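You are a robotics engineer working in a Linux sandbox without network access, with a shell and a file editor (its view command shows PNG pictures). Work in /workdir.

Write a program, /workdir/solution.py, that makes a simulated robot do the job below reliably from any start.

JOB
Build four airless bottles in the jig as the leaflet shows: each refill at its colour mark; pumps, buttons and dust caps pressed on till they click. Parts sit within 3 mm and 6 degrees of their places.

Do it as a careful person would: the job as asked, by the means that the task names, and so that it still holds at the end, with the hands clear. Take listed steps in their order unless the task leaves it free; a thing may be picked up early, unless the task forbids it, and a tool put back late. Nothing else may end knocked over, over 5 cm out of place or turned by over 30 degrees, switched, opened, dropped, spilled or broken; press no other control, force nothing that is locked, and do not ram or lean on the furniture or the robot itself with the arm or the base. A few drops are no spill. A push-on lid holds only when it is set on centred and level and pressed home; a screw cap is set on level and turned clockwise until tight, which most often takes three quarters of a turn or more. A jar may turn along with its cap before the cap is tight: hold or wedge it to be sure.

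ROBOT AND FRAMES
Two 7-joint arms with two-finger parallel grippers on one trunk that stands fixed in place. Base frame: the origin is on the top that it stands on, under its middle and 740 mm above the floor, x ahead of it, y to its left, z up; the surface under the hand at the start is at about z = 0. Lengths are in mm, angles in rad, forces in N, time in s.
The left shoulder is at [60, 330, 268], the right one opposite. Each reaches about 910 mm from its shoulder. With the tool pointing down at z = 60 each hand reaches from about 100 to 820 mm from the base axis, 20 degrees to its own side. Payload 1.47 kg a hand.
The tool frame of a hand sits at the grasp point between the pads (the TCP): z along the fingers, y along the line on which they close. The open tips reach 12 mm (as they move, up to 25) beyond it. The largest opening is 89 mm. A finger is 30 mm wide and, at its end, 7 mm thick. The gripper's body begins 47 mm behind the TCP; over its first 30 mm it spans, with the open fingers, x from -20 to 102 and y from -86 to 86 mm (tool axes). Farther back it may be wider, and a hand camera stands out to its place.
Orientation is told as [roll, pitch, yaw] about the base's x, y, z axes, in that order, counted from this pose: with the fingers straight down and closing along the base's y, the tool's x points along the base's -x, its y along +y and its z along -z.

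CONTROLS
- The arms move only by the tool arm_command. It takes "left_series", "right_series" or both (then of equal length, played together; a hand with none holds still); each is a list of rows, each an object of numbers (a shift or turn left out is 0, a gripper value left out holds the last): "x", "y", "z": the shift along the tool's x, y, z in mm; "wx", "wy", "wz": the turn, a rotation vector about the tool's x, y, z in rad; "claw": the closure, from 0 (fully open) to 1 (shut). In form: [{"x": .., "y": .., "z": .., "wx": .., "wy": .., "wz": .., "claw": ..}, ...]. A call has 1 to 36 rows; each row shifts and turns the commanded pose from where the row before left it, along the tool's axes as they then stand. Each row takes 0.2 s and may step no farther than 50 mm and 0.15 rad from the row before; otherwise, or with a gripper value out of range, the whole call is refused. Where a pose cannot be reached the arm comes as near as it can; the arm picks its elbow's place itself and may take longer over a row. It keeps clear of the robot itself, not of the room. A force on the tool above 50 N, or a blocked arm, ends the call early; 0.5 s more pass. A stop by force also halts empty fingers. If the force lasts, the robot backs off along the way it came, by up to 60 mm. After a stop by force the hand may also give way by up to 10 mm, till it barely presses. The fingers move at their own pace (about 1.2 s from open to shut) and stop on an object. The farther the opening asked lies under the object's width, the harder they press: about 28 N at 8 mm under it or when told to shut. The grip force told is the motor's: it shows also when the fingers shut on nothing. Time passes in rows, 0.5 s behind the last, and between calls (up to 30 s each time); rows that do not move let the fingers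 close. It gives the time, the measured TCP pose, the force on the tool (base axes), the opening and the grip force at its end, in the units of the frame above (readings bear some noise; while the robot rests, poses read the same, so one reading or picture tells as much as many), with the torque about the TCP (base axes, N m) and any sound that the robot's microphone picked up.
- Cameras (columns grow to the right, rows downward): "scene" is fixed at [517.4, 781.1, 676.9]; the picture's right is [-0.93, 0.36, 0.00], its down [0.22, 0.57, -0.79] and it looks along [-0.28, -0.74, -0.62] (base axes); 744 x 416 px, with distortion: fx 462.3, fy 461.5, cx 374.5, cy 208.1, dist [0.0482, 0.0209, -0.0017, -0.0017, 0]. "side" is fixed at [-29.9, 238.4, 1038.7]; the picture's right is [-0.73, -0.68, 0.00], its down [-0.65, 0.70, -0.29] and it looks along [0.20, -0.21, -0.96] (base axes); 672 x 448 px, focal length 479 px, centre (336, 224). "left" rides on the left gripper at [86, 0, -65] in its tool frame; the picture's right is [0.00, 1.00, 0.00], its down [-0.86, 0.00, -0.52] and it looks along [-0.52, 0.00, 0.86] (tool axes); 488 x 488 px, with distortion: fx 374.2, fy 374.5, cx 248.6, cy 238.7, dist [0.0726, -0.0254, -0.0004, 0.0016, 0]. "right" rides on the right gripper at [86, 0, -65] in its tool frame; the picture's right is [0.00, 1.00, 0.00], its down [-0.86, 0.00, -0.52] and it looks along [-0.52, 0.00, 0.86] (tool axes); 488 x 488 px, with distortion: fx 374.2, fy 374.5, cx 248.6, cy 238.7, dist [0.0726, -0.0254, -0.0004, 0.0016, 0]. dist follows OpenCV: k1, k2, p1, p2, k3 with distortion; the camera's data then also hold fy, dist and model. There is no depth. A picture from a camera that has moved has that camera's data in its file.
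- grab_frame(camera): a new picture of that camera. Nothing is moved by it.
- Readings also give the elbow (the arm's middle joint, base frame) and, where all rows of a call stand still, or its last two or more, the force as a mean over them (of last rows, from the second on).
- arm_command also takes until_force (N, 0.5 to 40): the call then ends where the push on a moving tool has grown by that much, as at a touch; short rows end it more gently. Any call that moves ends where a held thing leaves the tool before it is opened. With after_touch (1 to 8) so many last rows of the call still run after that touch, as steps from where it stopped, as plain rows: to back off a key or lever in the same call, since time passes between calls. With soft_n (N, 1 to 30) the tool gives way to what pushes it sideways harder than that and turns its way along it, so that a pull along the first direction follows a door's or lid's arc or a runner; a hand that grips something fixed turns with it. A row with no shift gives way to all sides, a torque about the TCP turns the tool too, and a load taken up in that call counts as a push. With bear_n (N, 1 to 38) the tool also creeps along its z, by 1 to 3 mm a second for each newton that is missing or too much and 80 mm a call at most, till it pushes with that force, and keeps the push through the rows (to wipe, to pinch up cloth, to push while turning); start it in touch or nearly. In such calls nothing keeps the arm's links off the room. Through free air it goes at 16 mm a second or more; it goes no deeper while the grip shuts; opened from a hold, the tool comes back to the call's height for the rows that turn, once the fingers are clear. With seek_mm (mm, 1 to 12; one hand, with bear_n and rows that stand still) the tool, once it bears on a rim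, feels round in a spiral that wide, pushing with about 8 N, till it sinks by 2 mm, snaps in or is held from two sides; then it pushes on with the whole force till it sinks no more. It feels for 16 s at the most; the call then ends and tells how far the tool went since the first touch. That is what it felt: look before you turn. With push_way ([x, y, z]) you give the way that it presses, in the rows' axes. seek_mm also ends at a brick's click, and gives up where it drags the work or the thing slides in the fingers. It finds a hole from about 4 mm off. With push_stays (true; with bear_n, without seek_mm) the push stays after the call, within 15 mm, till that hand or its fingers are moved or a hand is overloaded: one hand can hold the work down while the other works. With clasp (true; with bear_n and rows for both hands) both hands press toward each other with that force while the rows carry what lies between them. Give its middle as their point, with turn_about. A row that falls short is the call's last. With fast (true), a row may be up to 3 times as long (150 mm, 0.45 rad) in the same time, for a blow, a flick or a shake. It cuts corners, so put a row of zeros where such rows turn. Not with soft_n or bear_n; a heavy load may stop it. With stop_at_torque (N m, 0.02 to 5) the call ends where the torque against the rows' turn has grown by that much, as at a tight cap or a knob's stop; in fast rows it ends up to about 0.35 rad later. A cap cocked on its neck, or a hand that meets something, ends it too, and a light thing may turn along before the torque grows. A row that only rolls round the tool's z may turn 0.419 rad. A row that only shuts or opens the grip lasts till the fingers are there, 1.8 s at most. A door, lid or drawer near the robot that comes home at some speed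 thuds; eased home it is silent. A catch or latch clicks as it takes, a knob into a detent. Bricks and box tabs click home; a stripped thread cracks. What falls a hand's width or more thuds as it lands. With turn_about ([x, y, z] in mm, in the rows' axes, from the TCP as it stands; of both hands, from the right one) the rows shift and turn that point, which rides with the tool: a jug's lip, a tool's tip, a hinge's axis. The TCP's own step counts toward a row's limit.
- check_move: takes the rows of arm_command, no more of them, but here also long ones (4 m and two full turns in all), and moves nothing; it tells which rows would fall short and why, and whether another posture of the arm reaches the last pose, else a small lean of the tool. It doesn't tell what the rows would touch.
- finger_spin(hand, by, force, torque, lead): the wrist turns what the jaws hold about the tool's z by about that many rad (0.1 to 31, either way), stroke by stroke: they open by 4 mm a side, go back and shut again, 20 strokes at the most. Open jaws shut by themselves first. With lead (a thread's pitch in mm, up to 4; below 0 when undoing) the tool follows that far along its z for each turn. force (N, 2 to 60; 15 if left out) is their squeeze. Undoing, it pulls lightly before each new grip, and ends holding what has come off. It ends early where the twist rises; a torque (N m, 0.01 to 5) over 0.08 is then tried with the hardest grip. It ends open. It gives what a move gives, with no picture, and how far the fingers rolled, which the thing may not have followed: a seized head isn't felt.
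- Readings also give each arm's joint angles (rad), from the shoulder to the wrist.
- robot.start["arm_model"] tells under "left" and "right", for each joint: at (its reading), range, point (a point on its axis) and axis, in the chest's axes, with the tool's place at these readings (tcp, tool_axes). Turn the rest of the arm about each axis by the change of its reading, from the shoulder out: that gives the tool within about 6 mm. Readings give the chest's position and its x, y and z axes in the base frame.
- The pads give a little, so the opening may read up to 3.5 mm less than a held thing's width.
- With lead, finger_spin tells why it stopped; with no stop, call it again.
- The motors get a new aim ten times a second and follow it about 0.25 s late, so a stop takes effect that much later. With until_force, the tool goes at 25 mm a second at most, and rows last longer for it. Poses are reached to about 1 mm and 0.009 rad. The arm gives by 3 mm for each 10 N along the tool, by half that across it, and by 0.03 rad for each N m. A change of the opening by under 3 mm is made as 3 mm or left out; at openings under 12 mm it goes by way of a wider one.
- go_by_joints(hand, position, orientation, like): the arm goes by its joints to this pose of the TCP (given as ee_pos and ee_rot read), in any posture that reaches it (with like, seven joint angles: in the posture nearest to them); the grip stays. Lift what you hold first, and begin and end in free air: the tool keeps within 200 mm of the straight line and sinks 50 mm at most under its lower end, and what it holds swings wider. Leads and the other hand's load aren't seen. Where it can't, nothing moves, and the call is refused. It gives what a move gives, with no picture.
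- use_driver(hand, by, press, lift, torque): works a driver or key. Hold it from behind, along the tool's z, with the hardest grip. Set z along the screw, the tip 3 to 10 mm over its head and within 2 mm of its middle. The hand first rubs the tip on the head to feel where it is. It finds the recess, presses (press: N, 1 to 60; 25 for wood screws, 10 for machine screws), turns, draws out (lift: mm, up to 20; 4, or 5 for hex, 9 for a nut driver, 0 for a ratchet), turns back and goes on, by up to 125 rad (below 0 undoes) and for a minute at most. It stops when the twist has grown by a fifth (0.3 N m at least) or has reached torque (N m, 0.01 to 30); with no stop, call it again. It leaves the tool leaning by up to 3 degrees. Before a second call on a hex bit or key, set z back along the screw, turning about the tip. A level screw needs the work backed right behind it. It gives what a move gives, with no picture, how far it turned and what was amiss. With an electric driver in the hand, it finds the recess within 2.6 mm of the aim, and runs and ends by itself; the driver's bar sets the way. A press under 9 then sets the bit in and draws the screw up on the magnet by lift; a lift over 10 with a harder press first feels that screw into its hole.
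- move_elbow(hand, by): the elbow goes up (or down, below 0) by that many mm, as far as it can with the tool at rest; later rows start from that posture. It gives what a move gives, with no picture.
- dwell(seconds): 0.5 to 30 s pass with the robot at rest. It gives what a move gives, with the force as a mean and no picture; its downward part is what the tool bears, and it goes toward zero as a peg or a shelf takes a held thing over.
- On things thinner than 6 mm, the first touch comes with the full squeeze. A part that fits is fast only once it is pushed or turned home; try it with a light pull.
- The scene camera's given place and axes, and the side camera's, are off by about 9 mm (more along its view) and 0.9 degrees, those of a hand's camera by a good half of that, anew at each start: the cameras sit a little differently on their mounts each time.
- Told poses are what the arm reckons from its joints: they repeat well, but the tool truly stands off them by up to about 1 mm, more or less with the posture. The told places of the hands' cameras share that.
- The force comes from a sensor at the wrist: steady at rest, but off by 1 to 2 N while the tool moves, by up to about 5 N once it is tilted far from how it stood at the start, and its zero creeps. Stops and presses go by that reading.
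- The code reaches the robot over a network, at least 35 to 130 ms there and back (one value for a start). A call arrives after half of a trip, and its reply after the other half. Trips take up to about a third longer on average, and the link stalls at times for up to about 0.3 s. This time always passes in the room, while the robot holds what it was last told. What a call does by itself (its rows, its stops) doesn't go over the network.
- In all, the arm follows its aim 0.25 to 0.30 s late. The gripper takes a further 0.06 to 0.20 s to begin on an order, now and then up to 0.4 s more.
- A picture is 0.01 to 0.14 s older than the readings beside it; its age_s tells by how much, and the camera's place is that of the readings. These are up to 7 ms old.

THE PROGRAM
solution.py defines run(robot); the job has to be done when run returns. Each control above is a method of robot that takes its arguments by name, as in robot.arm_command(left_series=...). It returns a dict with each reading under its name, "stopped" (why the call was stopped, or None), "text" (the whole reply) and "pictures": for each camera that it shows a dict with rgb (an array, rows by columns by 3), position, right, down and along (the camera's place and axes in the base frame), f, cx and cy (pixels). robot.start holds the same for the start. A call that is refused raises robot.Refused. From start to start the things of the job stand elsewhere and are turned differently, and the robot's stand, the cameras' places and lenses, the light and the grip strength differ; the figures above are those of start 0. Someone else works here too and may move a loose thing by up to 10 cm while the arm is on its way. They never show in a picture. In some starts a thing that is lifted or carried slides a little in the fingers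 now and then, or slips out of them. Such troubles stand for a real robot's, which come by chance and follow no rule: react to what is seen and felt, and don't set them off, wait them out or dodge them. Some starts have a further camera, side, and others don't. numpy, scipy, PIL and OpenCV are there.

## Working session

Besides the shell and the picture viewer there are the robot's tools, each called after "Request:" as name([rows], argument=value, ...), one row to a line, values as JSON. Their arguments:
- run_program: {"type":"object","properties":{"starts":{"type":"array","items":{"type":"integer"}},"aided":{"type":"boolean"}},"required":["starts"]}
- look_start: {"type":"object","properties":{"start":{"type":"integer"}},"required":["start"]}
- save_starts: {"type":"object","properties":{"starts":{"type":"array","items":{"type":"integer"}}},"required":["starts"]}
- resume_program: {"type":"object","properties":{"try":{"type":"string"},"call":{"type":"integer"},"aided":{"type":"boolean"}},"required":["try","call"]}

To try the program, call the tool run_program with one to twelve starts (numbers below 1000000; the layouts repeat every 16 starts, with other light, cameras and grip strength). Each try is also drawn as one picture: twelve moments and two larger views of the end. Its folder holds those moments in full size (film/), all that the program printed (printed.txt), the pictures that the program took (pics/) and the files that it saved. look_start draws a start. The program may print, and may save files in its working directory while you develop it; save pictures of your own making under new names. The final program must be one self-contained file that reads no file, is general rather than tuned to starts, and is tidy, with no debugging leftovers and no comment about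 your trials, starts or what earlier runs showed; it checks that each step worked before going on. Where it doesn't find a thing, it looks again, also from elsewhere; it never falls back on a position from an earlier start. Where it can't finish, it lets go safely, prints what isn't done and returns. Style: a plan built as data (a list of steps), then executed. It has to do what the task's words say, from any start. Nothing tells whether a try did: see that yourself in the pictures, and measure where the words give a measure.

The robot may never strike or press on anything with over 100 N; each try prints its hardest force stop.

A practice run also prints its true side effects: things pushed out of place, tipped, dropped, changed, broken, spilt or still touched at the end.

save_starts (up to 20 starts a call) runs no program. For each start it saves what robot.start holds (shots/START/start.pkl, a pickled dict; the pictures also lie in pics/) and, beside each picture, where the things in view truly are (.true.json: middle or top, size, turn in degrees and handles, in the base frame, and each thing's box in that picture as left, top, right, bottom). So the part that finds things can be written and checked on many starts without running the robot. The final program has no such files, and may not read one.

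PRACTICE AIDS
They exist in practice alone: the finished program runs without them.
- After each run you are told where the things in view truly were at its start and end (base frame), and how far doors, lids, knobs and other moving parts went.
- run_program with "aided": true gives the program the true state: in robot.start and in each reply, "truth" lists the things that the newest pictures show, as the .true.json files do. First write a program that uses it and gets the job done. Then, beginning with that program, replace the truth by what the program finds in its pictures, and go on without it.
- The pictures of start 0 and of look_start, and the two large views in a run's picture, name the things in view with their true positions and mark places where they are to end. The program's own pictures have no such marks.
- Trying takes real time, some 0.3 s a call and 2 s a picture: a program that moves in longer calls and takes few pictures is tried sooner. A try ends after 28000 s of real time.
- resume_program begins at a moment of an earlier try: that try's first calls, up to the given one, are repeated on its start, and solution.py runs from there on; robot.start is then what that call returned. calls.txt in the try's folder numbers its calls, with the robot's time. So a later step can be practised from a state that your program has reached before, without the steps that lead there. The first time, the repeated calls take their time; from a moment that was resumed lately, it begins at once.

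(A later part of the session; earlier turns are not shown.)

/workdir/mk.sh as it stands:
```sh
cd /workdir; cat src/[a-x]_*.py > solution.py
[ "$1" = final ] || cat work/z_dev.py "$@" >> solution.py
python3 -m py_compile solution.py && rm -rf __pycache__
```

```bash
cd /workdir && cat src/a_head.py src/c_world.py
```

```text
"""Build four airless bottles in the jig, in the leaflet's order.

The hand cameras are calibrated on the jig and find the loose parts from above. The plan is a list
of steps, one for each part; a step finds the part again, stands it up if need be, carries it to its
bottle, seats it and checks the result. Lengths are in mm, angles in rad, forces in N, and poses
are 4 x 4 matrices in the base frame.
"""
import itertools
import math
from dataclasses import dataclass, field
from functools import cached_property

import cv2
import numpy as np
from scipy import ndimage, optimize
from scipy.spatial.transform import Rotation

HANDS = ("left", "right")
EX, EY, UP = np.eye(3)


class Trouble(Exception):
    """Something did not work out; the step may be tried again."""


class NoWay(Trouble):
    """The arm could not get where it was to go; it has touched nothing."""


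# ------------------------------------------------------------------------------------ geometry

def unit(v):
    v = np.asarray(v, float)
    return v / np.maximum(np.linalg.norm(v, axis=-1, keepdims=True), 1e-12)


def turn(rotvec):
    return Rotation.from_rotvec(rotvec).as_matrix()


def rotvec(matrix):
    return Rotation.from_matrix(matrix).as_rotvec()


def pose(axes=np.eye(3), origin=(0, 0, 0)):
    out = np.eye(4)
    out[:3, :3], out[:3, 3] = axes, origin
    return out


def moved(frame, shift):
    return pose(frame[:3, :3], frame[:3, 3] + shift)


def place(frame, points):
    return np.asarray(points, float) @ frame[:3, :3].T + frame[:3, 3]


def inverse(frame):
    return pose(frame[:3, :3].T, -frame[:3, :3].T @ frame[:3, 3])


def between(a, b, share):
    """The pose that lies this share of the way from a to b."""
    return pose(a[:3, :3] @ turn(share * rotvec(a[:3, :3].T @ b[:3, :3])), a[:3, 3] + share * (b[:3, 3] - a[:3, 3]))


def angle(a, b):
    return math.acos(np.clip(unit(a) @ unit(b), -1, 1))


def swing(a, b):
    """The smallest rotation that takes direction a to direction b."""
    axis = np.cross(a, b)
    return turn(angle(a, b) * unit(axis if np.linalg.norm(axis) > 1e-9 else across(a)[0]))


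def across(axis):
    """Two unit vectors at right angles to the axis and to each other."""
    u = unit(np.cross(axis, EX if abs(axis[0]) < 0.8 else EY))
    return u, np.cross(axis, u)


FINGERS_DOWN = np.diag([-1.0, 1.0, -1.0])


def tool_axes(yaw, tilt=0.0):
    """Fingers down, turned by yaw, then tilted about the closing line (above 0 lifts the camera's side)."""
    return turn(yaw * UP) @ turn(tilt * EY) @ FINGERS_DOWN


# ------------------------------------------------------------------------------ parts and workplace

@dataclass(frozen=True)
class Shape:
    """A round part. Heights count from its lower end as it stands in the bottle."""
    name: str
    bands: tuple        # radius, lower and upper height of each cylinder that it is made of, as they show
    seat: float         # how far its lower end lies above the jig's top in the finished bottle
    clear: bool = False
    rings: tuple = ()   # radius and height of further circles that show on it
    faint: tuple = ()   # the bands whose sides hardly show

    @property
    def radius(self):
        return self.bands[0][0]

    @property
    def height(self):
        return self.bands[-1][2]


SHELL = Shape("shell", ((16.55, 1, 74),), -22, clear=True, rings=((13.8, 74),))
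REFILL = Shape("refill", ((13.05, 2, 69), (8.05, 69.5, 79.2)), -18)
PUMP = Shape("pump", ((16.4, 0, 18), (13.4, 18, 25.4), (3.25, 25.8, 35.6)), 52, faint=(0, 2))
BUTTON = Shape("button", ((11.5, 0.2, 16.6),), 81)
CAP = Shape("dust cap", ((16.6, 0, 32.8),), 70, clear=True)
SHAPES = (SHELL, REFILL, PUMP, BUTTON, CAP)


@dataclass(eq=False)
class Part:
    shape: Shape
    foot: np.ndarray
    axis: np.ndarray
    colour: str = None
    score: float = 0.0

    def at(self, height):
        return self.foot + height * self.axis

    @property
    def upright(self):
        return self.axis[2] > 0.995

    @property
    def frame(self):
        """At its foot, with z along its axis and, unless it stands, y level."""
        side = EY if abs(self.axis[2]) > 0.995 else unit(np.cross(self.axis, UP))
        ahead = unit(np.cross(side, self.axis))
        return pose(np.column_stack([ahead, np.cross(self.axis, ahead), self.axis]), self.foot)

    @property
    def centre(self):
        return self.at(self.shape.height / 2)

    def carried(self, motion):
        return Part(self.shape, place(motion, self.foot), motion[:3, :3] @ self.axis, self.colour, self.score)

    def gap(self, points):
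        offset = points - self.foot
        along = offset @ self.axis
        aside = np.sqrt(np.maximum((offset ** 2).sum(-1) - along ** 2, 0))
        return np.min([corner_gap(aside - r, np.maximum(low - along, along - high)) for r, low, high in self.shape.bands], 0)

    def hides(self, points, eye):
        return hidden(self.shape, self.foot, self.axis, points, eye)

    def balls(self):
        radius, height = self.shape.radius, self.shape.height
        return np.array([[*self.at(h), radius] for h in np.linspace(radius / 2, height - radius / 2, 2 + int(height // 20))])


def dot(a, b):
    return (a * b).sum(-1, keepdims=True)


def hidden(shape, foot, axis, points, eye):
    """Which of the points lie behind such a part, seen from the eye."""
    offset, way = points - foot, eye - points
    height, climb = dot(offset, axis), dot(way, axis) + 1e-9
    offset, way = offset - height * axis, way - climb * axis
    closest, out = -dot(offset, way) / (dot(way, way) + 1e-9), False
    for radius, low, high in shape.bands:
        ends = (low + 0.3 - height) / climb, (high - 0.3 - height) / climb
        first, last = np.maximum(np.minimum(*ends), 0), np.minimum(np.maximum(*ends), 1)
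        passing = offset + np.minimum(np.maximum(closest, first), last) * way
        out = out | (last > first) & (dot(passing, passing) < (radius - 0.3) ** 2)
    return out[..., 0]


def corner_gap(*overhangs):
    """Distance from a box-like body, given how far a point lies beyond each of its faces."""
    return np.sqrt(sum(np.maximum(o, 0) ** 2 for o in overhangs)) + np.minimum(np.max(overhangs, 0), 0)


def box_gap(points, frame, low, high):
    local = place(inverse(frame), points)
    return corner_gap(*np.moveaxis(np.maximum(np.subtract(low, local), local - high), -1, 0))


MAT_SIZE, MAT_TOP = np.array([320.0, 880.0]), 10.0
WALL_BEYOND_MAT = np.array([218.0, 205.0])
JIG_LOW, JIG_HIGH = np.array([-45.0, -126.0, -28.0]), np.array([31.0, 126.0, 0.0])
JIG_TOP = 38.0
LEAFLET_SIZE, LEAFLET_LEAN = np.array([420.0, 305.0]), 0.52


@dataclass
class World:
    """What is known of the workplace. Till the mat is found, a small one keeps the arms well off the walls."""
    mat_low: tuple = (100, -300)
    mat_high: tuple = (420, 300)
    jig: np.ndarray = None          # frame on its top, amid the holes; y runs along the row
    leaflet: np.ndarray = None      # frame on the table, amid its lower edge; y runs along that edge
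    colours: list = None            # of the marks, in the order of the holes
    loose: list = field(default_factory=list)
    fitted: list = field(default_factory=list)

    def inside_mat(self, points):
        """How far the points lie within the mat's outline; below 0 outside it."""
        return np.minimum(points[..., :2] - self.mat_low, self.mat_high - points[..., :2]).min(-1)

    def floor(self, points):
        return MAT_TOP * (self.inside_mat(points) > 0)

    def wall_gap(self, points):
        sides = np.maximum([-self.mat_low[1], self.mat_high[1] + 100] + WALL_BEYOND_MAT[1], 190 - FOOT[1])
        return np.min([self.mat_high[0] + WALL_BEYOND_MAT[0] - points[..., 0], points[..., 1] + sides[0], sides[1] - points[..., 1]], 0)

    def boxes(self):
        """The jig and the leaflet with its stand, each as a frame and two opposite corners."""
        out = [] if self.jig is None else [(self.jig, JIG_LOW, JIG_HIGH)]
        if self.leaflet is not None:
            half, sheet = LEAFLET_SIZE[0] / 2, self.leaflet @ pose(turn(LEAFLET_LEAN * EY))
            out += [(sheet, (-1, -half, 0), (5, half, LEAFLET_SIZE[1])), (self.leaflet, (0, -half, 0), (205, half, 4)),
                    (self.leaflet, (95, 30 - half, 0), (205, half - 30, 165))]
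        return out

    def room_gap(self, points):
        """Distance to the table, the mat, the walls, the leaflet, the jig and the robot's trunk and feet."""
        x, y, z = np.moveaxis(points, -1, 0)
        gaps = [z, box_gap(points, np.eye(4), [*self.mat_low, -50], [*self.mat_high, MAT_TOP]), self.wall_gap(points),
                corner_gap(np.hypot(x, y) - 50, z - 130), np.hypot(x + 20 + 0.2 * z, y) - 45, box_gap(points, np.eye(4), (0, -28, 80), (78, 28, 125)),
                corner_gap(np.hypot(x - FOOT[0], abs(y) + FOOT[1]) - 64, z - 12)]
        if self.leaflet is None:
            gaps.append(corner_gap(0.85 * (self.mat_high[0] - x) + 0.52 * z - 20, z - 300))
        return np.min(gaps + [box_gap(points, *box) for box in self.boxes()], 0)

    def gap(self, points, ignore=()):
        out = self.room_gap(points)
        for part in self.loose + self.fitted:
            near = ((points - part.centre) ** 2).sum(-1) < 150 ** 2
            if part not in ignore and near.any():
                out[near] = np.minimum(out[near], part.gap(points[near]))
        return out

    def room_for(self, frames, balls, ignore=()):
        """The room left over round these balls when they ride on each of the frames."""
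        centres = balls[:, :3] @ np.swapaxes(frames[..., :3, :3], -1, -2) + frames[..., None, :3, 3]
        return (self.gap(centres, ignore) - ball_margin(balls[:, 3])).min(-1)


def ball_margin(radius):
    """The room that a ball of the robot needs round its middle."""
    return radius + np.clip(0.3 * radius, 1, 12)
```

```bash
cd /workdir && cat src/d_arm.py src/h_look.py
```

```text
# -------------------------------------------------------------------------------------- the arms

HOME = np.array([0.0, -0.3, 0.0, 1.9, 0.0, 1.4, 0.0])
JOINT_COST = np.array([1.0, 1.0, 0.7, 0.7, 0.5, 0.4, 0.15])
WIDEST = 89.0
YAWS = np.linspace(-np.pi, np.pi, 12, endpoint=False)
BODY_MARGINS = (22.0, 16.0)     # the room that the arms keep to the robot itself: as a rule, and where need be
CRUISE = 95.0       # above the tallest loose part
TRUNK_BALLS = np.array([(-0.2 * z, 0, z, 58 if z < 140 else 35) for z in range(0, 500, 30)]
                       + [(52, 0, 105, 40)] + [(FOOT[0], y, 3, 66) for y in (FOOT[1], -FOOT[1])], float)


class Rig:
    """The robot with its latest readings."""

    def __init__(self, robot, world):
        self.robot, self.world, self.state = robot, world, dict(robot.start)
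        self.arms = {hand: Arm(self, hand) for hand in HANDS}
        self.clicks = 0
        self.body_margin = BODY_MARGINS[0]

    def call(self, control, **arguments):
        reply = getattr(self.robot, control)(**arguments)
        self.state.update(reply)
        self.clicks += any(sound in str(reply.get("heard")) for sound in ("snap", "click"))
        return reply


class Arm:
    def __init__(self, rig, hand):
        self.rig, self.world, self.hand = rig, rig.world, hand
        self.mount = CAMERA_MOUNT       # where the camera truly sits in the tool frame
        self.slack = np.zeros(7)        # how far the joints truly stand beyond their readings
        self.held = None                # the part in the fingers, in the tool frame
        self.aim = self.told            # the pose last commanded
        self.rest = None                # the posture in which it waits while the other arm works
        self.barred = []                # postures that the robot has refused
        self.random = np.random.default_rng(0)

    def reading(self, name):
        return np.array(self.rig.state[f"{self.hand}_{name}"], float)

    @property
    def other(self):
        return self.rig.arms[HANDS[1 - HANDS.index(self.hand)]]

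    @property
    def posture(self):
        return self.reading("joint angles") + self.slack

    @property
    def opening(self):
        return float(self.reading("grip_width"))

    @property
    def force(self):
        return self.reading("ft_force")

    @property
    def told(self):
        return pose(Rotation.from_euler("xyz", self.reading("ee_rot")).as_matrix() @ FINGERS_DOWN, self.reading("ee_pos"))

    @property
    def error(self):
        return tool_error(self.hand, self.reading("joint angles"), self.slack)

    @property
    def tool(self):
        return self.told @ self.error

    def load(self):
        """Balls round the gripper and what it holds, in the tool frame."""
        balls = gripper_balls(self.opening)
        return balls if self.held is None else np.vstack([balls, self.held.balls()])

    def balls(self, postures, load):
        frames = link_frames(self.hand, postures)
        links, tools = frames[:, BALL_LINK], tool_poses(self.hand, frames)
        centres = np.concatenate([np.einsum("nbij,bj->nbi", links[..., :3, :3], BALL_CENTRE) + links[..., :3, 3],
                                  load[:, :3] @ tools[:, :3, :3].transpose(0, 2, 1) + tools[:, None, :3, 3]], 1)
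        return centres, np.r_[BALL_RADIUS, load[:, 3]], np.r_[BALL_LINK, np.full(len(load), 7)]

    def balls_in_sight(self):
        """Balls round the parts of the robot that may show in this hand's pictures, apart from its fingers."""
        (own, own_radii, links), (theirs, their_radii, _) = (arm.balls(arm.posture, arm.load()) for arm in (self, self.other))
        return np.vstack([np.column_stack([own[0], own_radii])[links < 6], np.column_stack([theirs[0], their_radii]), TRUNK_BALLS])

    def clearance(self, postures, load, ignore=(), floor=-np.inf):
        """For each posture, the room left over to the things, to the robot itself and to a floor at that height."""
        centres, radii, links = self.balls(postures, load)
        moving, outer, inner = links > 1, links > 4, links < 3
        gaps = [(self.world.gap(centres[:, moving], ignore) - ball_margin(radii[moving])).min(1),
                (centres[:, outer, 2] - radii[outer]).min(1) - floor]
        theirs, their_radii, _ = self.other.balls(self.other.posture if self.other.rest is None else self.other.rest, self.other.load())
        for a, a_radii, b, b_radii in ((centres[:, outer], radii[outer], centres[:, inner], radii[inner]), (centres[:, moving], radii[moving], theirs, their_radii)):
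            squares = (a ** 2).sum(-1)[:, :, None] + (b ** 2).sum(-1)[:, None] - 2 * a @ b.transpose(0, 2, 1)
            gaps.append((np.sqrt(np.maximum(squares, 0)) - a_radii[:, None] - b_radii).min((1, 2)) - self.rig.body_margin)
        gaps += [100 * (abs(np.atleast_2d(postures) - barred) @ JOINT_COST - 0.3) for barred in self.barred]
        return np.min(gaps, 0)

    def best_postures(self, target, load, ignore=(), near=None):
        """Free postures at the target as (cost, posture), the most natural first; near is the posture to come from."""
        found = postures_for(self.hand, target)
        cost = 0.5 * (found[:, 2] ** 2 + found[:, 4] ** 2) + np.maximum(0.4 - found[:, 5], 0)
        cost += 0.25 * abs(found - (self.posture if near is None else near)) @ JOINT_COST
        cost += 4 * np.maximum(0.3 - np.minimum(found - JOINT_LOW, JOINT_HIGH - found), 0).sum(1)
        for batch in np.split(np.argsort(cost), (24, 80, 200))[:3]:
            if len(batch):
                room = self.clearance(found[batch], np.empty((0, 4)), ignore)
                free = room > 0
                free[free] = self.clearance(found[batch[free]], load, ignore) > 0 if free.any() else False
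                total = cost[batch] + np.maximum(25 - room, 0) / 25
                if free.any():
                    return [(total[i], found[batch[i]]) for i in np.argsort(total) if free[i]]
        return []

    def approach(self, target, way, load, ignore=(), near=None):
        """Cost and posture of the best start, shifted by way, for a straight and free move to the target; or None."""
        for cost, posture in self.best_postures(target, load, ignore, near)[:13:6]:
            path = follow(self.hand, posture, moved(target, way))
            if path is not None and self.clearance(path, load, ignore).min() > 0:
                return cost, path[-1]
        return None

    def route(self, start, goal, load, effort):
        """Postures to pass on a free way from one posture to another, or None."""
        ends = self.clearance([start, goal], load, floor=CRUISE - 18)

        def free(a, b, wanted):
            way = np.linspace(a, b, 3 + int(abs(b - a) @ JOINT_COST / 0.035))
            from_ends = [abs(way - end) @ JOINT_COST for end in (start, goal)]
            needed = np.min([np.full(len(way), wanted)] + [room - 1.5 + 40 * far for room, far in zip(ends, from_ends)], 0)
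            return all((self.clearance(way[i::4], load, floor=CRUISE - 18) > needed[i::4]).all() for i in (2, 0, 1, 3) if i < len(way))

        def shortened(path, wanted):
            last = max(i for i in range(1, len(path)) if i == 1 or free(path[0], path[i], wanted))
            return [path[last]] + (shortened(path[last:], wanted) if last < len(path) - 1 else [])

        def nearest(tree, posture):
            return min(tree, key=lambda path: abs(path[-1] - posture) @ JOINT_COST)

        for wanted, rounds in ((18, effort // 5), (6, effort)):
            if free(start, goal, wanted):
                return [goal]
            trees = [[start]], [[goal]]
            for i in range(rounds):
                middle = start + self.random.uniform() * (goal - start)
                aim = middle + self.random.uniform() * (HOME - middle) * (JOINT_COST > 0.2) + min(0.15 + i / 80, 1) * self.random.normal(size=7)
                path = nearest(trees[i % 2], aim)
                via = path[-1] + (aim - path[-1]) * min(1, self.random.uniform(0.3, 1.5) / (abs(aim - path[-1]) @ JOINT_COST))
                if within_limits(via) and free(path[-1], via, wanted):
                    trees[i % 2].append(path + [via])
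                    facing = nearest(trees[1 - i % 2], via)
                    if free(via, facing[-1], wanted):
                        whole = path + [via] + facing[::-1]
                        return shortened(whole[::-1] if i % 2 else whole, wanted)
        return None

    def go(self, goal, route=None):
        """Go by the joints to a posture, in legs short enough to keep to the checked way."""
        route = route or self.route(self.posture, goal, self.load(), 600)
        if route is None:
            self.barred.append(goal)
            raise NoWay(f"the {self.hand} arm finds no free way")
        if self.other.rest is not None:
            self.other.park()
        for corner in route:
            start = self.posture
            legs = np.linspace(start, corner, 2 + int((abs(corner - start) * JOINT_COST ** 0.5).max() / 0.7))
            for a, b in zip(legs, legs[1:]):
                self.leg(a, b)

    def leg(self, start, end, halvings=4):
        """One move by the joints; what the robot refuses is asked for in halves."""
        like = end - self.slack
        target = tool_pose(self.hand, like)
        try:
            reply = self.rig.call("go_by_joints", hand=self.hand, position=target[:3, 3].tolist(), like=like.tolist(),
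                                  orientation=Rotation.from_matrix(target[:3, :3] @ FINGERS_DOWN).as_euler("xyz").tolist())
        except self.rig.robot.Refused as refusal:
            if not halvings:
                self.barred.append(end)
                raise NoWay(f"the {self.hand} arm's move was refused: {refusal}") from None
            self.leg(start, (start + end) / 2, halvings - 1)
            self.leg((start + end) / 2, end, halvings - 1)
        else:
            self.note_aim(target, reply)
            self.expect_no_stop(reply)

    def reach(self, targets, dearest=np.inf):
        """Go to the most natural of these tool poses."""
        load = self.load()
        targets = [target for target in targets if self.world.room_for(target, load) > 12 and (place(target, load[:, :3])[:, 2] - load[:, 3]).min() > CRUISE]
        options = sorted((option for target in targets for option in self.best_postures(target, load)[:2]), key=lambda o: o[0])
        for posture in [posture for cost, posture in options if cost < dearest][:4]:
            route = self.route(self.posture, posture, load, 250)
            if route is not None:
                return self.go(posture, route)
        raise NoWay(f"the {self.hand} arm can't reach its aim")

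    def park(self):
        if self.rest is None:
            self.reach([pose(tool_axes(yaw), place(MIRROR[self.hand], (310, -400, 470))) for yaw in YAWS])
            self.rest = self.posture
        elif abs(self.posture - self.rest).max() > 0.1:
            self.go(self.rest)

    def expect_no_stop(self, reply):
        if reply["stopped"]:
            raise Trouble(f"the {self.hand} arm was {reply['stopped']}")

    def stands_off(self, aim, by):
        """Whether the tool is farther from the aim than the force on it accounts for."""
        return np.linalg.norm(aim[:3, 3] - self.told[:3, 3]) > by + np.linalg.norm(self.force)

    def note_aim(self, aim, reply):
        self.aim = self.told if reply["stopped"] or self.stands_off(aim, 2.5) else aim

    def command(self, rows, aim, **options):
        try:
            reply = self.rig.call("arm_command", **{f"{self.hand}_series": rows}, **options)
        except self.rig.robot.Refused as refusal:
            raise Trouble(f"the {self.hand} arm's move was refused: {refusal}") from None
        self.note_aim(aim, reply)
        if "until_force" not in options or "force" not in str(reply["stopped"]):
            self.expect_no_stop(reply)
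        if not reply["stopped"] and self.stands_off(aim, 5):
            self.barred.append(self.posture)
            raise NoWay(f"the {self.hand} arm fell short of its aim")

    def line(self, target, step=30.0, **options):
        """Lead the commanded pose straight to the target."""
        start, end = self.aim, target @ inverse(self.error)
        shift, spin = end[:3, 3] - start[:3, 3], rotvec(start[:3, :3].T @ end[:3, :3])
        count = min(34, max(1, math.ceil(np.linalg.norm(shift) / step), math.ceil(np.linalg.norm(spin) / 0.12)))
        steps = [np.r_[between(start, end, i / count)[:3, :3].T @ shift, spin] / count for i in range(count)]
        self.command([dict(zip(("x", "y", "z", "wx", "wy", "wz"), row.tolist())) for row in steps], end, **options)

    def feel_to(self, target, force=4.0):
        """Move straight toward the target till something is touched; tells how far short of it the tool stays."""
        way = unit(target[:3, 3] - self.tool[:3, 3])
        self.line(target, 2.0, until_force=force)
        return float((target[:3, 3] - self.tool[:3, 3]) @ way)

    def set_opening(self, opening):
        self.command([{"claw": float(np.clip(1 - opening / WIDEST, 0, 1))}], self.aim)

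    def view(self):
        return View(self.rig.call("grab_frame", camera=self.hand)["pictures"][self.hand], self)


# ------------------------------------------------------------------------------------ looking round

STRAIGHT_DOWN = 0.54        # the tool's tilt at which its camera looks straight down
JIG_VIEWS = ((0, 0.1, 270), (1.0, 0.5, 200), (2.1, -0.1, 230), (3.1, 0.3, 320), (-2.1, 0.1, 190), (-1.0, -0.1, 300), (-1.6, 0.5, 260))
SURVEYS = (((0, 160, 320), (40, 200, 360, 520, 680, 840)),      # where to look, from the mat's corner: as a rule, and farther afield
           ((-90, 70, 230, 390), (-70, 80, 225, 370, 510, 655, 800, 950)))


def look(arm, spot, distance, tilts=(STRAIGHT_DOWN, 0.25, 0.0, -0.25), yaws=YAWS):
    """A list with a view of the spot at the first of these tilts that the arm can reach; empty if there is none."""
    for tilt in tilts:
        frames = [pose(tool_axes(yaw, tilt)) for yaw in yaws]
        try:
            arm.reach([moved(frame, spot - place(frame @ CAMERA_MOUNT, (0, 0, distance))) for frame in frames], 3.0)
        except NoWay:
            continue
        return [arm.view()]
    return []


def arms_near(rig, spot):
    return [rig.arms[hand] for hand in (HANDS if spot[1] > 0 else HANDS[::-1])]


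def look_round(rig, spot, facing=EX, count=3):
    """Slanting views of a spot from up to so many sides, the first two along this direction and against it."""
    views, first = [], math.atan2(facing[1], facing[0])
    for yaw, arm in itertools.product(first + np.array([0, 3.14, 1.57, -1.57, 0.8, -0.8, 2.35, -2.35]), arms_near(rig, spot)):
        if len(views) < count and all(angle(view.frame[:3, 0], turn(yaw * UP) @ -EY) > 0.45 for view in views):
            views += look(arm, spot, 210, (-0.25, -0.05, 0.15), (yaw - 0.3, yaw, yaw + 0.3))
    return views


def survey(rig, arm, grid=SURVEYS[0]):
    """Views from above of this arm's side of the mat."""
    spots = [np.array([*(rig.world.mat_low + (x, y)), MAT_TOP]) for i, y in enumerate(grid[1]) for x in grid[0][::(-1) ** i]]
    return [view for spot in spots if arms_near(rig, spot)[0] is arm for view in look(arm, spot, 330) or look(arm, spot, 420)]


def measure_workplace(rig):
    """Find the jig, calibrate the cameras on it, measure the mat and the leaflet; returns the views taken."""
    world, views = rig.world, []
    for arm in rig.arms.values():
        arm.park()
    for spot in ((260, 120, 0), (260, -120, 0), (340, 200, 0), (180, 60, 0), (340, -200, 0), (260, 350, 0), (260, -350, 0)):
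        views += look(arms_near(rig, spot)[0], spot, 450)
        if found := find_jig(views):
            break
    else:
        raise Trouble("the jig is not to be seen")
    world.jig, world.colours = found
    world.mat_low = world.jig[:2, 3] - JIG_ON_MAT
    world.mat_high = world.mat_low + MAT_SIZE
    for arm in arms_near(rig, spot):
        for yaw, tilt, distance in JIG_VIEWS:
            views += look(arm, world.jig[:3, 3], distance, (tilt,), (yaw - 0.3, yaw, yaw + 0.3))
        views += survey(rig, arm)
    world.jig = calibrate(views, world.jig, world.colours)
    measure_mat(views, world)
    measure_leaflet(views, world)
    return views


def is_complete(world):
    parts = world.loose + world.fitted
    return all(sum(part.shape is shape for part in parts) >= 4 for shape in SHAPES) and set(COLOURS) <= {part.colour for part in parts}


def take_stock(rig, views):
    """Note the loose parts that these views show, with a closer look at whatever is doubtful or doesn't stand upright."""
    world = rig.world
    world.loose, rest = find_parts(views, world, world.fitted)
    for part in [part for part in world.loose if part.score < SURE or not part.upright]:
        review(rig, part.centre, look_round(rig, part.centre, part.axis) + views_of_spot(views, part.centre, 2))
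    for spot in [lump.mean(0) + 15 * UP for lump in sorted(rest, key=len, reverse=True)[:8]]:
        if not is_complete(world):
            review(rig, spot, look_round(rig, spot) + views_of_spot(views, spot, 2))


def review(rig, spot, views, reach=30):
    """Replace what is noted near this spot by what these views show there."""
    world = rig.world
    others = [part for part in world.loose if np.linalg.norm((part.centre - spot)[:2]) > reach]
    found, _ = find_parts(views, world, others + world.fitted, spot[:2] - reach - 25, spot[:2] + reach + 25)
    world.loose = others + found
```

```bash
cd /workdir && cat src/i_grip.py src/j_skill.py src/k_plan.py
```

```text
# ------------------------------------------------------------------------------- choosing the grip

PAD_HALF_WIDTH, PAD_LENGTH = 15.0, 39.0
GRIP_FROM = {SHELL: 52, REFILL: 59, PUMP: 4, BUTTON: 4.5, CAP: 14}      # the fingers stay above this height of a part
FREE_FALL = {REFILL: 13.0}      # a refill is let go this far above its seat, where the fingers meet the shell
ROLLS = np.array([pose(turn(roll * UP)) for roll in np.linspace(0, 2 * np.pi, 24, endpoint=False)])


@dataclass
class Move:
    """How a part gets to a goal: the tool's place in the part's frame, the way up from there, and the postures above both ends."""
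    arm: Arm
    part: Part
    goal: Part
    opening: float
    at_pick: np.ndarray
    lift: np.ndarray
    above_pick: np.ndarray
    above_goal: np.ndarray


def grips(shape, pitches, anywhere):
    """Places of the tool in a part's frame at these pitches from its axis, the better ones first."""
    _, _, top = shape.bands[0]
    heights, tip, found = np.arange(0.5, top), tip_reach(2 * shape.radius), []
    lows = {GRIP_FROM[shape], max(top / 2 - 12, 2), 2} if anywhere else {GRIP_FROM[shape]}
    for (rank, pitch), low, depth, aside in itertools.product(enumerate(pitches), lows, (10, 5, 2), (0, 8, -8)):
        if abs(pitch) > 0.7 and aside or abs(pitch) < 0.1 and depth < 10:
            continue
        height = low + depth * abs(math.cos(pitch)) + PAD_HALF_WIDTH * abs(math.sin(pitch)) - aside * math.sin(pitch)
        axes = tool_axes(0, pitch)
        frame = pose(axes, (height if abs(pitch) < 1.6 else top - height) * UP - (tip - depth) * axes[:, 2] + aside * axes[:, 0])
        x, _, z = place(inverse(frame), heights[:, None] * UP).T
        bearing = ((abs(x) < PAD_HALF_WIDTH) & (z < tip) & (z > tip - PAD_LENGTH)).sum()
        if bearing >= 6:
            found.append((rank + 25 / bearing + 1.5 / depth + 0.3 * abs(aside), frame))
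    return [frame for _, frame in sorted(found, key=lambda option: option[0])]


def best_approach(arm, frames, load, ways, near=None):
    """Of these tool poses, the best that the arm can come to in a straight line: (cost, index, way, posture at its start) or None."""
    room, options = arm.world.room_for(frames, load), []
    costs = 6 / (2 + np.clip(room, 0, 12)) + frames[:, 2, 2]
    for i in sorted(np.flatnonzero(room > 0), key=lambda i: costs[i] + 0.3 * arm.random.uniform())[:40]:
        for way in ways(frames[i]):
            if found := arm.approach(frames[i], way, load, near=near):
                options.append((costs[i] + found[0], i, way, found[1]))
                break
        if len(options) == 8:
            break
    return min(options, key=lambda option: option[0], default=None)


def plan_move(rig, part, goals, choices):
    """The best way to bring the part to one of the goals with one of these grips, or None."""
    width, rise = 2 * part.shape.radius, CRUISE + 10 - min(part.foot[2], part.at(part.shape.height)[2]) + part.shape.radius * (not part.upright)

    def ways_up(frame):
        return [rise * UP] + ([rise * unit(UP - frame[:3, 2]) / unit(UP - frame[:3, 2])[2]] if -0.97 < frame[2, 2] < 0 else [])

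    for grip, spare in itertools.product(choices if goals else (), (18, 9)):
        picks, drops = part.frame @ ROLLS @ grip, np.concatenate([goal.frame @ ROLLS @ grip for goal in goals])
        closed_room = rig.world.room_for(picks, gripper_balls(width), [part])
        picks, load = picks[closed_room > 0], gripper_balls(width + spare)
        if not len(picks) or rig.world.room_for(drops, load).max() <= 0:
            continue
        moves = []
        for arm in rig.arms.values():
            pick = best_approach(arm, picks, load, ways_up)
            drop = pick and best_approach(arm, drops, load, lambda frame: [CRUISE * UP], pick[3])
            if drop:
                goal = goals[drop[1] // len(ROLLS)]
                cost = pick[0] + drop[0] + 0.7 * (abs(arm.other.posture - arm.other.rest).max() > 0.1)
                moves.append((cost, Move(arm, part, goal, width + spare, inverse(part.frame) @ picks[pick[1]], *pick[2:], drop[3])))
        for _, move in sorted(moves, key=lambda option: option[0]):
            arm, laden = move.arm, np.vstack([gripper_balls(width), part.carried(inverse(part.frame @ move.at_pick)).balls()])
            if arm.route(arm.posture, move.above_pick, arm.load(), 150) and arm.route(move.above_pick, move.above_goal, laden, 150):
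                return move
    return None


def open_spots(world, part):
    """A few places on the mat with room all round, the roomiest and handiest first."""
    cells = floor_cells(world, world.mat_low + 45, world.mat_high - 60)[::8, ::8].reshape(-1, 3) + MAT_TOP * UP
    others = [other.gap(cells + 10 * UP) for other in world.loose if other is not part]
    room = np.min(others + [box_gap(cells + 10 * UP, *box) for box in world.boxes()], 0)
    from_foot = np.hypot(cells[:, 0] - FOOT[0], abs(cells[:, 1]) + FOOT[1])
    merit = np.minimum(room, 90) - 0.06 * np.linalg.norm(cells - part.centre, axis=1) - 0.3 * np.maximum(300 - from_foot, 0)
    spots = []
    for i in np.argsort(-merit):
        if room[i] > part.shape.radius + 25 and len(spots) < 5 and all(np.linalg.norm(cells[i] - spot) > 70 for spot in spots):
            spots.append(cells[i])
    return spots


def resting_places(world, part, tilt, drop=0.0):
    """The part at the open spots, tilted this far from upright to various sides, and raised by drop."""
    axes = [turn(yaw * UP) @ turn(tilt * EY) @ UP for yaw in (YAWS[::2] if tilt else [0])]
    middles = [(spot * [1, 1, 0], axis) for spot in open_spots(world, part) for axis in axes]
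    return [part_at(part.shape, middle + (resting_height(part.shape, middle, axis[None, None], world).item() + drop) * UP, axis) for middle, axis in middles]


def plan_seating(rig, part, seat):
    goal = Part(part.shape, seat.at(FREE_FALL.get(part.shape, 0)), UP)
    return plan_move(rig, part, [goal], grips(part.shape, (0, 0.2, -0.2, 0.4, -0.4, 0.6), False))


def plan_standing_up(rig, part):
    """A move that sets the part down upright, or else so little tilted that it rights itself."""
    safe_tilt = 0.5 * math.atan2(2 * part.shape.radius, part.shape.height)
    choices = grips(part.shape, (0, 0.4, -0.4, 0.8, 0.95, 0.65, 1.05, -0.7), True)
    return (plan_move(rig, part, resting_places(rig.world, part, 0), choices)
            or plan_move(rig, part, resting_places(rig.world, part, safe_tilt, 2), grips(part.shape, safe_tilt + np.array([0.8, 0.95, 0.6]), True)))


def plan_laying_down(rig, part):
    """A move that lays the part where it can be stood up from."""
    world, loose = rig.world, rig.world.loose
    choices = grips(part.shape, (1.57, 1.25, 1.9, 2.2, 2.45, 0.9, 1.75, 2.05, -1.25, -1.9, -2.3, -0.9), True)
    for drop in (0, 4):
        goals = resting_places(world, part, np.pi / 2, drop)
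        for _ in range(5):
            if not (move := plan_move(rig, part, goals, choices)):
                break
            laid = move.goal.carried(pose(origin=-drop * UP))
            world.loose = [laid if other is part else other for other in loose]
            onward, world.loose = plan_standing_up(rig, laid), loose
            if onward:
                return move
            goals.remove(move.goal)
    return None


def next_move(rig, parts, seat):
    """The next move that brings one of these parts toward the seat, and whether it ends there."""
    for rig.body_margin in BODY_MARGINS:
        for part in parts:
            if move := plan_seating(rig, part, seat):
                return move, True
        for planner, part in itertools.product((plan_standing_up, plan_laying_down), parts):
            if move := planner(rig, part):
                return move, False
    crowding = [other for other in rig.world.loose if other not in parts and min(np.linalg.norm(other.centre - part.centre) for part in parts) < 85]
    for planner, other in itertools.product((plan_standing_up, plan_laying_down), crowding):
        if move := planner(rig, other):
            return move, False
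    raise Trouble(f"no {seat.shape.name} can be reached")


# --------------------------------------------------------------------------------- handling a part

SQUEEZE = 9.0           # how far under a part's width the fingers are told to close
HOVER = 22.0            # the gap between a part and its bottle while both are measured
HARDEST_PUSH = 42.0
ENTRY = {SHELL: 22, REFILL: 70, PUMP: 10, BUTTON: 7, CAP: 28}       # how far above its seat a part first meets what it goes into or over
CLICKS = (PUMP, BUTTON, CAP)
SIDE_STEPS = [np.zeros(3)] + [radius * turn(a * UP) @ EX for radius, count in ((0.9, 6), (1.8, 10), (2.8, 12)) for a in np.arange(count) * 2.4]


def seat_of(world, shape, hole):
    return Part(shape, place(world.jig, (0, SLOTS[hole], shape.seat)), UP, world.colours[hole] if shape is REFILL else None)


def confirm(arm, part, views):
    """Measure a loose part anew in these views."""
    world = arm.world
    seen = refit_at_rest(part, views, world, world.loose + world.fitted)
    if seen.score < LIKELY or np.linalg.norm(seen.centre - part.centre) > 6:
        raise Trouble(f"the {part.shape.name} is not where it was seen")
    part.foot, part.axis = seen.foot, seen.axis


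def check_hold(arm):
    if abs(arm.opening - 2 * arm.held.shape.radius) > 3.5:
        raise Trouble(f"the {arm.held.shape.name} is not in the fingers")


def pick(move):
    arm, part = move.arm, move.part
    arm.go(move.above_pick)
    arm.set_opening(move.opening)
    views = [arm.view()]
    confirm(arm, part, views)
    arm.line(moved(part.frame @ move.at_pick, 45 * unit(move.lift)))
    confirm(arm, part, views + [arm.view()])
    target = part.frame @ move.at_pick
    arm.line(moved(target, 40 * unit(move.lift)))
    if arm.feel_to(target) > 2.5:
        raise Trouble(f"the fingers met something on their way to the {part.shape.name}")
    arm.set_opening(2 * part.shape.radius - SQUEEZE)
    held = part.carried(inverse(arm.tool))
    held.axis = unit(held.axis * [1, 0, 1])
    arm.held = part_at(part.shape, held.centre * [1, 0, 1], held.axis)
    arm.world.loose.remove(part)
    check_hold(arm)
    arm.line(moved(arm.tool, move.lift), 20)
    check_hold(arm)


def measure_hold(arm, seat=None):
    """Look how the part lies in the fingers; returns how far the bottle with this seat stands off its place in the same view."""
    check_hold(arm)
    view, expected, plan = arm.view(), arm.held, outline_plan(arm.held.shape, 2.5)
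    points, tangents, weights = bottle_edges(arm.world, seat, view) if seat else (np.empty((0, 3)), np.empty((0, 3)), np.empty(0))
    weights = weights * view.shows(view.project(points))
    view.clear[:] = 1

    def held(values):
        return part_at(expected.shape, expected.centre + values[:3], turn(values[3:6] / 100) @ expected.axis)

    def outline(view, values):
        return joined([own_edges(view, values), (points + values[6:], tangents, weights * ~held(values).carried(view.tool).hides(points, view.eye))])

    def own_edges(view, values):
        return visible_edges(held(values).carried(view.tool), view, plan, [])

    down = unit(-view.tool[2, :3] * [1, 0, 1])
    fits = [fit_edges([view], outline, np.r_[slide * down, np.zeros(6)], (1.2, 0.4, 1.5, 0.3, 3, 0.3, 1.3, 1.3, 0.3), (2.5, 1.5, 1, 0.7, 0.5)) for slide in (0, 3, 6, 9, 13)]
    values = max(fits, key=lambda values: edge_match([view], own_edges, values) - 0.008 * np.linalg.norm(values[:3]))
    arm.held = held(values)
    arm.held.score = edge_match([view], own_edges, values)
    return values[6:]


def bottle_edges(world, seat, view):
    """The edges of what a part is to go into or onto."""
    below = [part for part in world.fitted if np.linalg.norm((part.foot - seat.foot)[:2]) < 10]
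    if below:
        return joined([visible_edges(part, view, outline_plan(part.shape, 2.5), [p for p in world.fitted if p is not part]) for part in below[-2:]])
    points, tangents = joined([circle(seat.at(-seat.shape.seat), UP, HOLE_MOUTH, 40), (place(world.jig, JIG_EDGES[0]), JIG_EDGES[1] @ world.jig[:3, :3].T)])
    covered = np.any([part.hides(points, view.eye) for part in world.fitted], 0)
    return points, tangents, 1.0 * (np.linalg.norm(points - seat.foot, axis=1) < 75) * ~covered


def tool_for(arm, goal):
    """The tool's pose, nearest to its present one, that puts the held part at the goal."""
    tool = arm.tool
    axes = swing(tool[:3, :3] @ arm.held.axis, goal.axis) @ tool[:3, :3]
    return pose(axes, goal.foot - axes @ arm.held.foot)


def aim(arm, seat):
    """Bring the held part over its seat, measuring both; returns the seat as the hand's camera has it."""
    aimed = seat
    for _ in range(4):
        hover = moved(tool_for(arm, aimed), (ENTRY[seat.shape] + HOVER) * UP)
        arm.line(hover, 15)
        aimed = seat.carried(pose(origin=measure_hold(arm, seat)))
        after = moved(tool_for(arm, aimed), (ENTRY[seat.shape] + HOVER) * UP)
        if np.linalg.norm(after[:3, 3] - hover[:3, 3]) < 1.5 and angle(after[:3, 2], hover[:3, 2]) < 0.03:
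            return aimed
    raise Trouble(f"the {seat.shape.name} doesn't keep still in the fingers")


def push(arm, home, force):
    """Push straight down through this tool pose in small steps till it clicks, or till the force or the travel is used up."""
    clicks, lead = arm.rig.clicks, moved(home, (arm.tool[2, 3] - home[2, 3]) * UP)
    for _ in range(40):
        offset = arm.tool[:3, 3] - home[:3, 3]
        if arm.rig.clicks > clicks or arm.force[2] > force or offset[2] < -4:
            break
        lead = moved(lead, -0.4 * offset * [1, 1, 0] - 1.5 * UP)
        arm.line(lead)
    arm.line(moved(home, (arm.tool[2, 3] - home[2, 3]) * UP), 6)


def let_go(arm, opening, rise):
    arm.set_opening(opening)
    arm.held = None
    arm.line(moved(arm.tool, rise * UP), 20)


def feel_way_in(arm, target):
    """Lower the held part to the target, trying a little aside wherever it catches; returns the step aside that let it in."""
    for aside in SIDE_STEPS:
        arm.line(moved(target, aside + (arm.tool[2, 3] - target[2, 3] + 2.5 * aside.any()) * UP))
        if arm.feel_to(moved(target, aside), 5) < 3.5 or arm.feel_to(moved(target, aside), 7) < 3.5:
            return aside
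        check_hold(arm)
        arm.line(moved(arm.tool, 1.5 * UP))
    raise Trouble(f"the {arm.held.shape.name} doesn't go in")


def insert(move, seat):
    """Put the held part on its seat and press it home; tells whether it has clicked."""
    arm, shape, clicks = move.arm, seat.shape, move.arm.rig.clicks
    arm.go(move.above_goal)
    home = tool_for(arm, aim(arm, seat))
    target = moved(home, FREE_FALL.get(shape, -1.0) * UP)
    if arm.world.room_for(moved(target, 3 * UP), gripper_balls(arm.opening)) < -2:
        raise Trouble(f"the {shape.name} has shifted too far in the fingers")
    arm.line(moved(home, (ENTRY[shape] + 4) * UP), 10)
    home = moved(home, feel_way_in(arm, target))
    if shape in CLICKS and arm.rig.clicks == clicks:
        push(arm, home, HARDEST_PUSH)
    let_go(arm, move.opening, 60)
    return arm.rig.clicks > clicks


def set_down(arm, goal, above_goal, opening):
    """Put the held part down on the mat and note how it has come to rest."""
    arm.go(above_goal)
    measure_hold(arm)
    target = tool_for(arm, goal)
    arm.line(moved(target, 14 * UP), 20)
    if arm.feel_to(moved(target, -8 * UP), 3) > 16:
        raise Trouble(f"something is in the way of the {goal.shape.name}")
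    part = arm.held.carried(arm.tool)
    let_go(arm, opening, CRUISE)
    arm.world.loose.append(part)
    review(arm.rig, part.centre, look_round(arm.rig, part.centre, part.axis))


def put_aside(arm):
    """Put down whatever the hand holds."""
    held, opening = arm.held, 2 * arm.held.shape.radius + 12
    for tilt, drop in ((0, 2), (0.3, 4), (np.pi / 2, 4), (0.8, 6)):
        goals = resting_places(arm.world, held.carried(arm.tool), tilt, drop)
        frames = np.array([goal.frame @ ROLLS @ inverse(held.frame) for goal in goals]).reshape(-1, 4, 4)
        if goals and (way := best_approach(arm, frames, gripper_balls(opening), lambda frame: [CRUISE * UP])):
            return set_down(arm, goals[way[1] // len(ROLLS)], way[3], opening)
    raise NoWay(f"there is no room to put the {held.shape.name} down")


def press_with_fingertips(rig, seat):
    """Press on the part that rests on this seat; tells whether it has clicked, or sits as low as it should."""
    arm, clicks = arms_near(rig, seat.foot)[0], rig.clicks
    top = seat.at(seat.shape.bands[1][2] if seat.shape is PUMP else seat.shape.height)
    arm.reach([pose(tool_axes(yaw), top + 90 * UP) for yaw in YAWS])
    arm.set_opening({SHELL: 20, PUMP: 10}.get(seat.shape, 0))
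    home = pose(arm.tool[:3, :3], top + tip_reach(arm.opening) * UP)
    arm.line(moved(home, 25 * UP))
    arm.feel_to(home)
    push(arm, home, HARDEST_PUSH if seat.shape in CLICKS else 12)
    height = arm.tool[2, 3] - home[2, 3]
    arm.line(moved(home, 60 * UP))
    return rig.clicks > clicks or -2 < height < (0.8 if seat.shape in CLICKS else 2)


def seen_on_seat(seat, views, world):
    """The part that the views show on this seat or a little above it, or None."""
    fits = [refit(seat.carried(pose(origin=rise * UP)), views, (1.5, 1.5, 1.5, 2, 2, 0), (2.5, 1.5, 1, 1), world.fitted) for rise in (0, 3, 6, 9, 13)]
    best = max(fits, key=lambda part: part.score - 0.004 * abs(part.foot[2] - seat.foot[2]))
    return best if best.score > LIKELY else None


def come_free(arm):
    """After a mishap: let go unless the part is still held, and rise."""
    if arm.held is not None and abs(arm.opening - 2 * arm.held.shape.radius) > 3.5:
        arm.set_opening(max(arm.opening, 2 * arm.held.shape.radius + 6))
        arm.held = None
    lowest = (place(arm.tool, arm.load()[:, :3])[:, 2] - arm.load()[:, 3]).min()
    needed = 165 if box_gap(arm.tool[:3, 3] * [1, 1, 0] + 30 * UP, *arm.world.boxes()[0]) < 30 else CRUISE + 5
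    if lowest < needed:
        arm.feel_to(moved(arm.tool, (needed - lowest) * UP), 20)


# ---------------------------------------------------------------------------------------- the plan

TRIES = 6       # of a step


def prepare(rig):
    take_stock(rig, measure_workplace(rig))


def choose_move(rig, seat):
    """The next move toward filling this seat, and whether it ends there."""
    parts = [part for part in rig.world.loose if part.shape is seat.shape and part.colour == seat.colour]
    if not parts:
        raise Trouble(f"no {seat.shape.name} is to be seen")
    return next_move(rig, sorted(parts, key=lambda part: (part.score < SURE, not part.upright, np.linalg.norm(part.centre - seat.centre))), seat)


def check_seat(rig, seat, views, clicked):
    """Make sure that the part sits on its seat, pressing it home if it stands proud or hasn't clicked."""
    part = seen_on_seat(seat, views, rig.world)
    if not clicked and (part is None or part.foot[2] > seat.foot[2] + 2):
        part = seen_on_seat(seat, views + look_round(rig, seat.centre), rig.world)
        if part is None:
            raise Trouble(f"the {seat.shape.name} is not on its seat")
    if not clicked and (seat.shape in CLICKS or part.foot[2] > seat.foot[2] + 2) and not press_with_fingertips(rig, seat):
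        raise Trouble(f"the {seat.shape.name} doesn't go home")


def fit_part(rig, shape, hole):
    seat = seat_of(rig.world, shape, hole)
    for _ in range(6):
        move, final = choose_move(rig, seat)
        pick(move)
        if final:
            clicked = insert(move, seat)
            check_seat(rig, seat, [move.arm.view()], clicked)
            return rig.world.fitted.append(seat)
        set_down(move.arm, move.goal, move.above_goal, move.opening)
    raise Trouble(f"the {shape.name} can't be brought into a handy position")


def clear_hands(rig):
    for arm in rig.arms.values():
        come_free(arm)
        if arm.held is not None:
            put_aside(arm)
    for arm in rig.arms.values():
        arm.park()


def recover(rig, trouble, attempt):
    """Free the hands and, unless nothing can have moved, find the loose parts anew."""
    clear_hands(rig)
    if not isinstance(trouble, NoWay):
        take_stock(rig, [view for arm in rig.arms.values() for view in survey(rig, arm, SURVEYS[attempt % 2])])


@dataclass
class Step:
    title: str
    action: object
    arguments: tuple = ()


def build_plan():
    fitting = [Step(f"fit the {shape.name} of bottle {hole + 1}", fit_part, (shape, hole)) for shape in SHAPES for hole in range(4)]
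    return [Step("find the jig and the parts", prepare), *fitting, Step("bring the hands clear", clear_hands)]


def carry_out(rig, step):
    """Try the step till it works; returns what kept it from working, or None."""
    trouble = None
    for attempt in range(TRIES):
        try:
            if trouble:
                recover(rig, trouble, attempt - 1)
            return step.action(rig, *step.arguments)
        except Trouble as new:
            trouble = new
            print(f"{step.title}: {trouble}")
    return trouble


def run(robot):
    rig, plan = Rig(robot, World()), build_plan()
    for done, step in enumerate(plan):
        if carry_out(rig, step):
            carry_out(rig, plan[-1])
            print("Not done: " + "; ".join(step.title for step in plan[done:-1]))
            return
```

```bash
cd /workdir && cat work/z_dev.py && bash mk.sh
```

```text
# ---- development logging (not part of the final program)
import pickle, time, traceback, sys
_LOG, _OUT, _N, _RIG = [], open('out.txt', 'w'), [0], []
np.set_printoptions(suppress=True, precision=2, linewidth=200)
def P(*x): print(f"[{_N[0]:4d} {_RIG[0].state['t'] if _RIG else 0:6.1f}]", *x, file=_OUT, flush=True)
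def _pk(p): return None if p is None else (SHAPES.index(p.shape), p.foot.copy(), p.axis.copy(), p.colour, p.score)
def _d(x):
    if isinstance(x, Part): return f"{x.shape.name}{x.centre.round(1)}{'' if x.axis[2] > .9999 else x.axis.round(3)}{x.colour or ''}({x.score:.2f}{np.round(x.evidence, 1) if hasattr(x, 'evidence') else ''})"
    if isinstance(x, Arm): return x.hand
    if isinstance(x, Move): return f"Move({x.arm.hand} {_d(x.part)} -> {_d(x.goal)} pitch {np.degrees(angle(x.at_pick[:3, 2], -UP)):.0f} open {x.opening} toolz {(x.part.frame @ x.at_pick)[:3, 2]})"
    if isinstance(x, Shape): return x.name
    if isinstance(x, (list, tuple)): return '[' + ' '.join(_d(y) for y in x if not isinstance(y, View)) + ']'
    if isinstance(x, np.ndarray) and x.size < 8: return str(x.round(2))
    if isinstance(x, (bool, int, str, np.bool_)) or x is None: return str(x)
    if isinstance(x, Trouble): return str(x)
    if isinstance(x, float): return f'{x:.2f}'
    return ''
_call = Rig.call
def _logged(self, control, **a):
    if not _RIG: _RIG.append(self)
    try: r = _call(self, control, **a); _N[0] += 1
    except self.robot.Refused as e:
        P('REFUSED', control, e, {h: x.posture for h, x in self.arms.items()}, a.get('hand'), np.array(a.get('like', 0)), np.array(a.get('position', 0))); raise
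    h = a.get('hand') or a.get('camera') or ('left' if 'left_series' in a else 'right')
    if control == 'grab_frame' and h in self.arms:
        W = self.world; stack = [f.name for f in traceback.extract_stack() if not f.name.startswith(('_', '<'))]
        _LOG.append(dict(n=_N[0], hand=h, stack=stack[-6:], state={k: v for k, v in self.state.items() if k not in ('pictures', 'text')},
            cam={k: v for k, v in r['pictures'][h].items() if k != 'rgb'}, held=_pk(self.arms[h].held), loose=[_pk(p) for p in W.loose], fitted=[_pk(p) for p in W.fitted]))
    elif control != 'go_by_joints' or r['stopped']:
        arm = self.arms[h]; rows = a.get(h + '_series', [])
        P('      .', h[0], len(rows), {k: v for k, v in a.items() if k in ('until_force', 'bear_n', 'seek_mm')} or '', arm.tool[:3, 3].round(1), 'F', arm.reading('ft_force').round(1), 'w', arm.opening, r.get('heard', ''), (r['stopped'] or '')[:110],
          ' '.join(l for l in r['text'].split('\n') if not l.startswith(('left_', 'right', 't:', 'chest', 'left j', 'stopped', 'taken', 'heard')))[:200])
    return r
Rig.call = _logged
_DEPTH = [0]
def _trace(name):
    f = globals()[name]
    def _g(*a, **k):
        t = time.process_time(); P(' ' * _DEPTH[0] + '>', name, *[_d(x) for x in a]); _DEPTH[0] += 1
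        try: r = f(*a, **k)
        except Exception as e:
            _DEPTH[0] -= 1; P(' ' * _DEPTH[0] + '!', name, type(e).__name__, e); raise
        _DEPTH[0] -= 1
        extra = ''
        if name == 'measure_hold': extra = _d(a[0].held)
        if name == 'confirm': extra = _d(a[1])
        if name == 'review': extra = _d([p for p in a[0].world.loose if np.linalg.norm(p.centre - a[1]) < 45])
        if name in ('take_stock',): extra = '\n' + '\n'.join('        ' + _d(p) for p in sorted(a[0].world.loose, key=lambda p: SHAPES.index(p.shape)))
        P(' ' * _DEPTH[0] + '<', name, _d(r), extra, f'{time.process_time() - t:.1f}s'); return r
    globals()[name] = _g
for _name in 'measure_workplace take_stock review find_parts choose_move pick confirm measure_hold aim insert push set_down press_with_fingertips fit_part check_seat recover check_bottles seen_on_seat feel_way_in put_aside look_round'.split():
    if _name in globals(): _trace(_name)
_run = run
def run(robot):
    try: _run(robot)
    except Exception: P(traceback.format_exc()); print(traceback.format_exc()[-300:])
    R = _RIG[0]; W = R.world
    pickle.dump((_LOG, (W.mat_low, W.mat_high, W.jig, W.leaflet, W.colours), {h: (a.mount, a.slack) for h, a in R.arms.items()}), open('log.pkl', 'wb'))
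```

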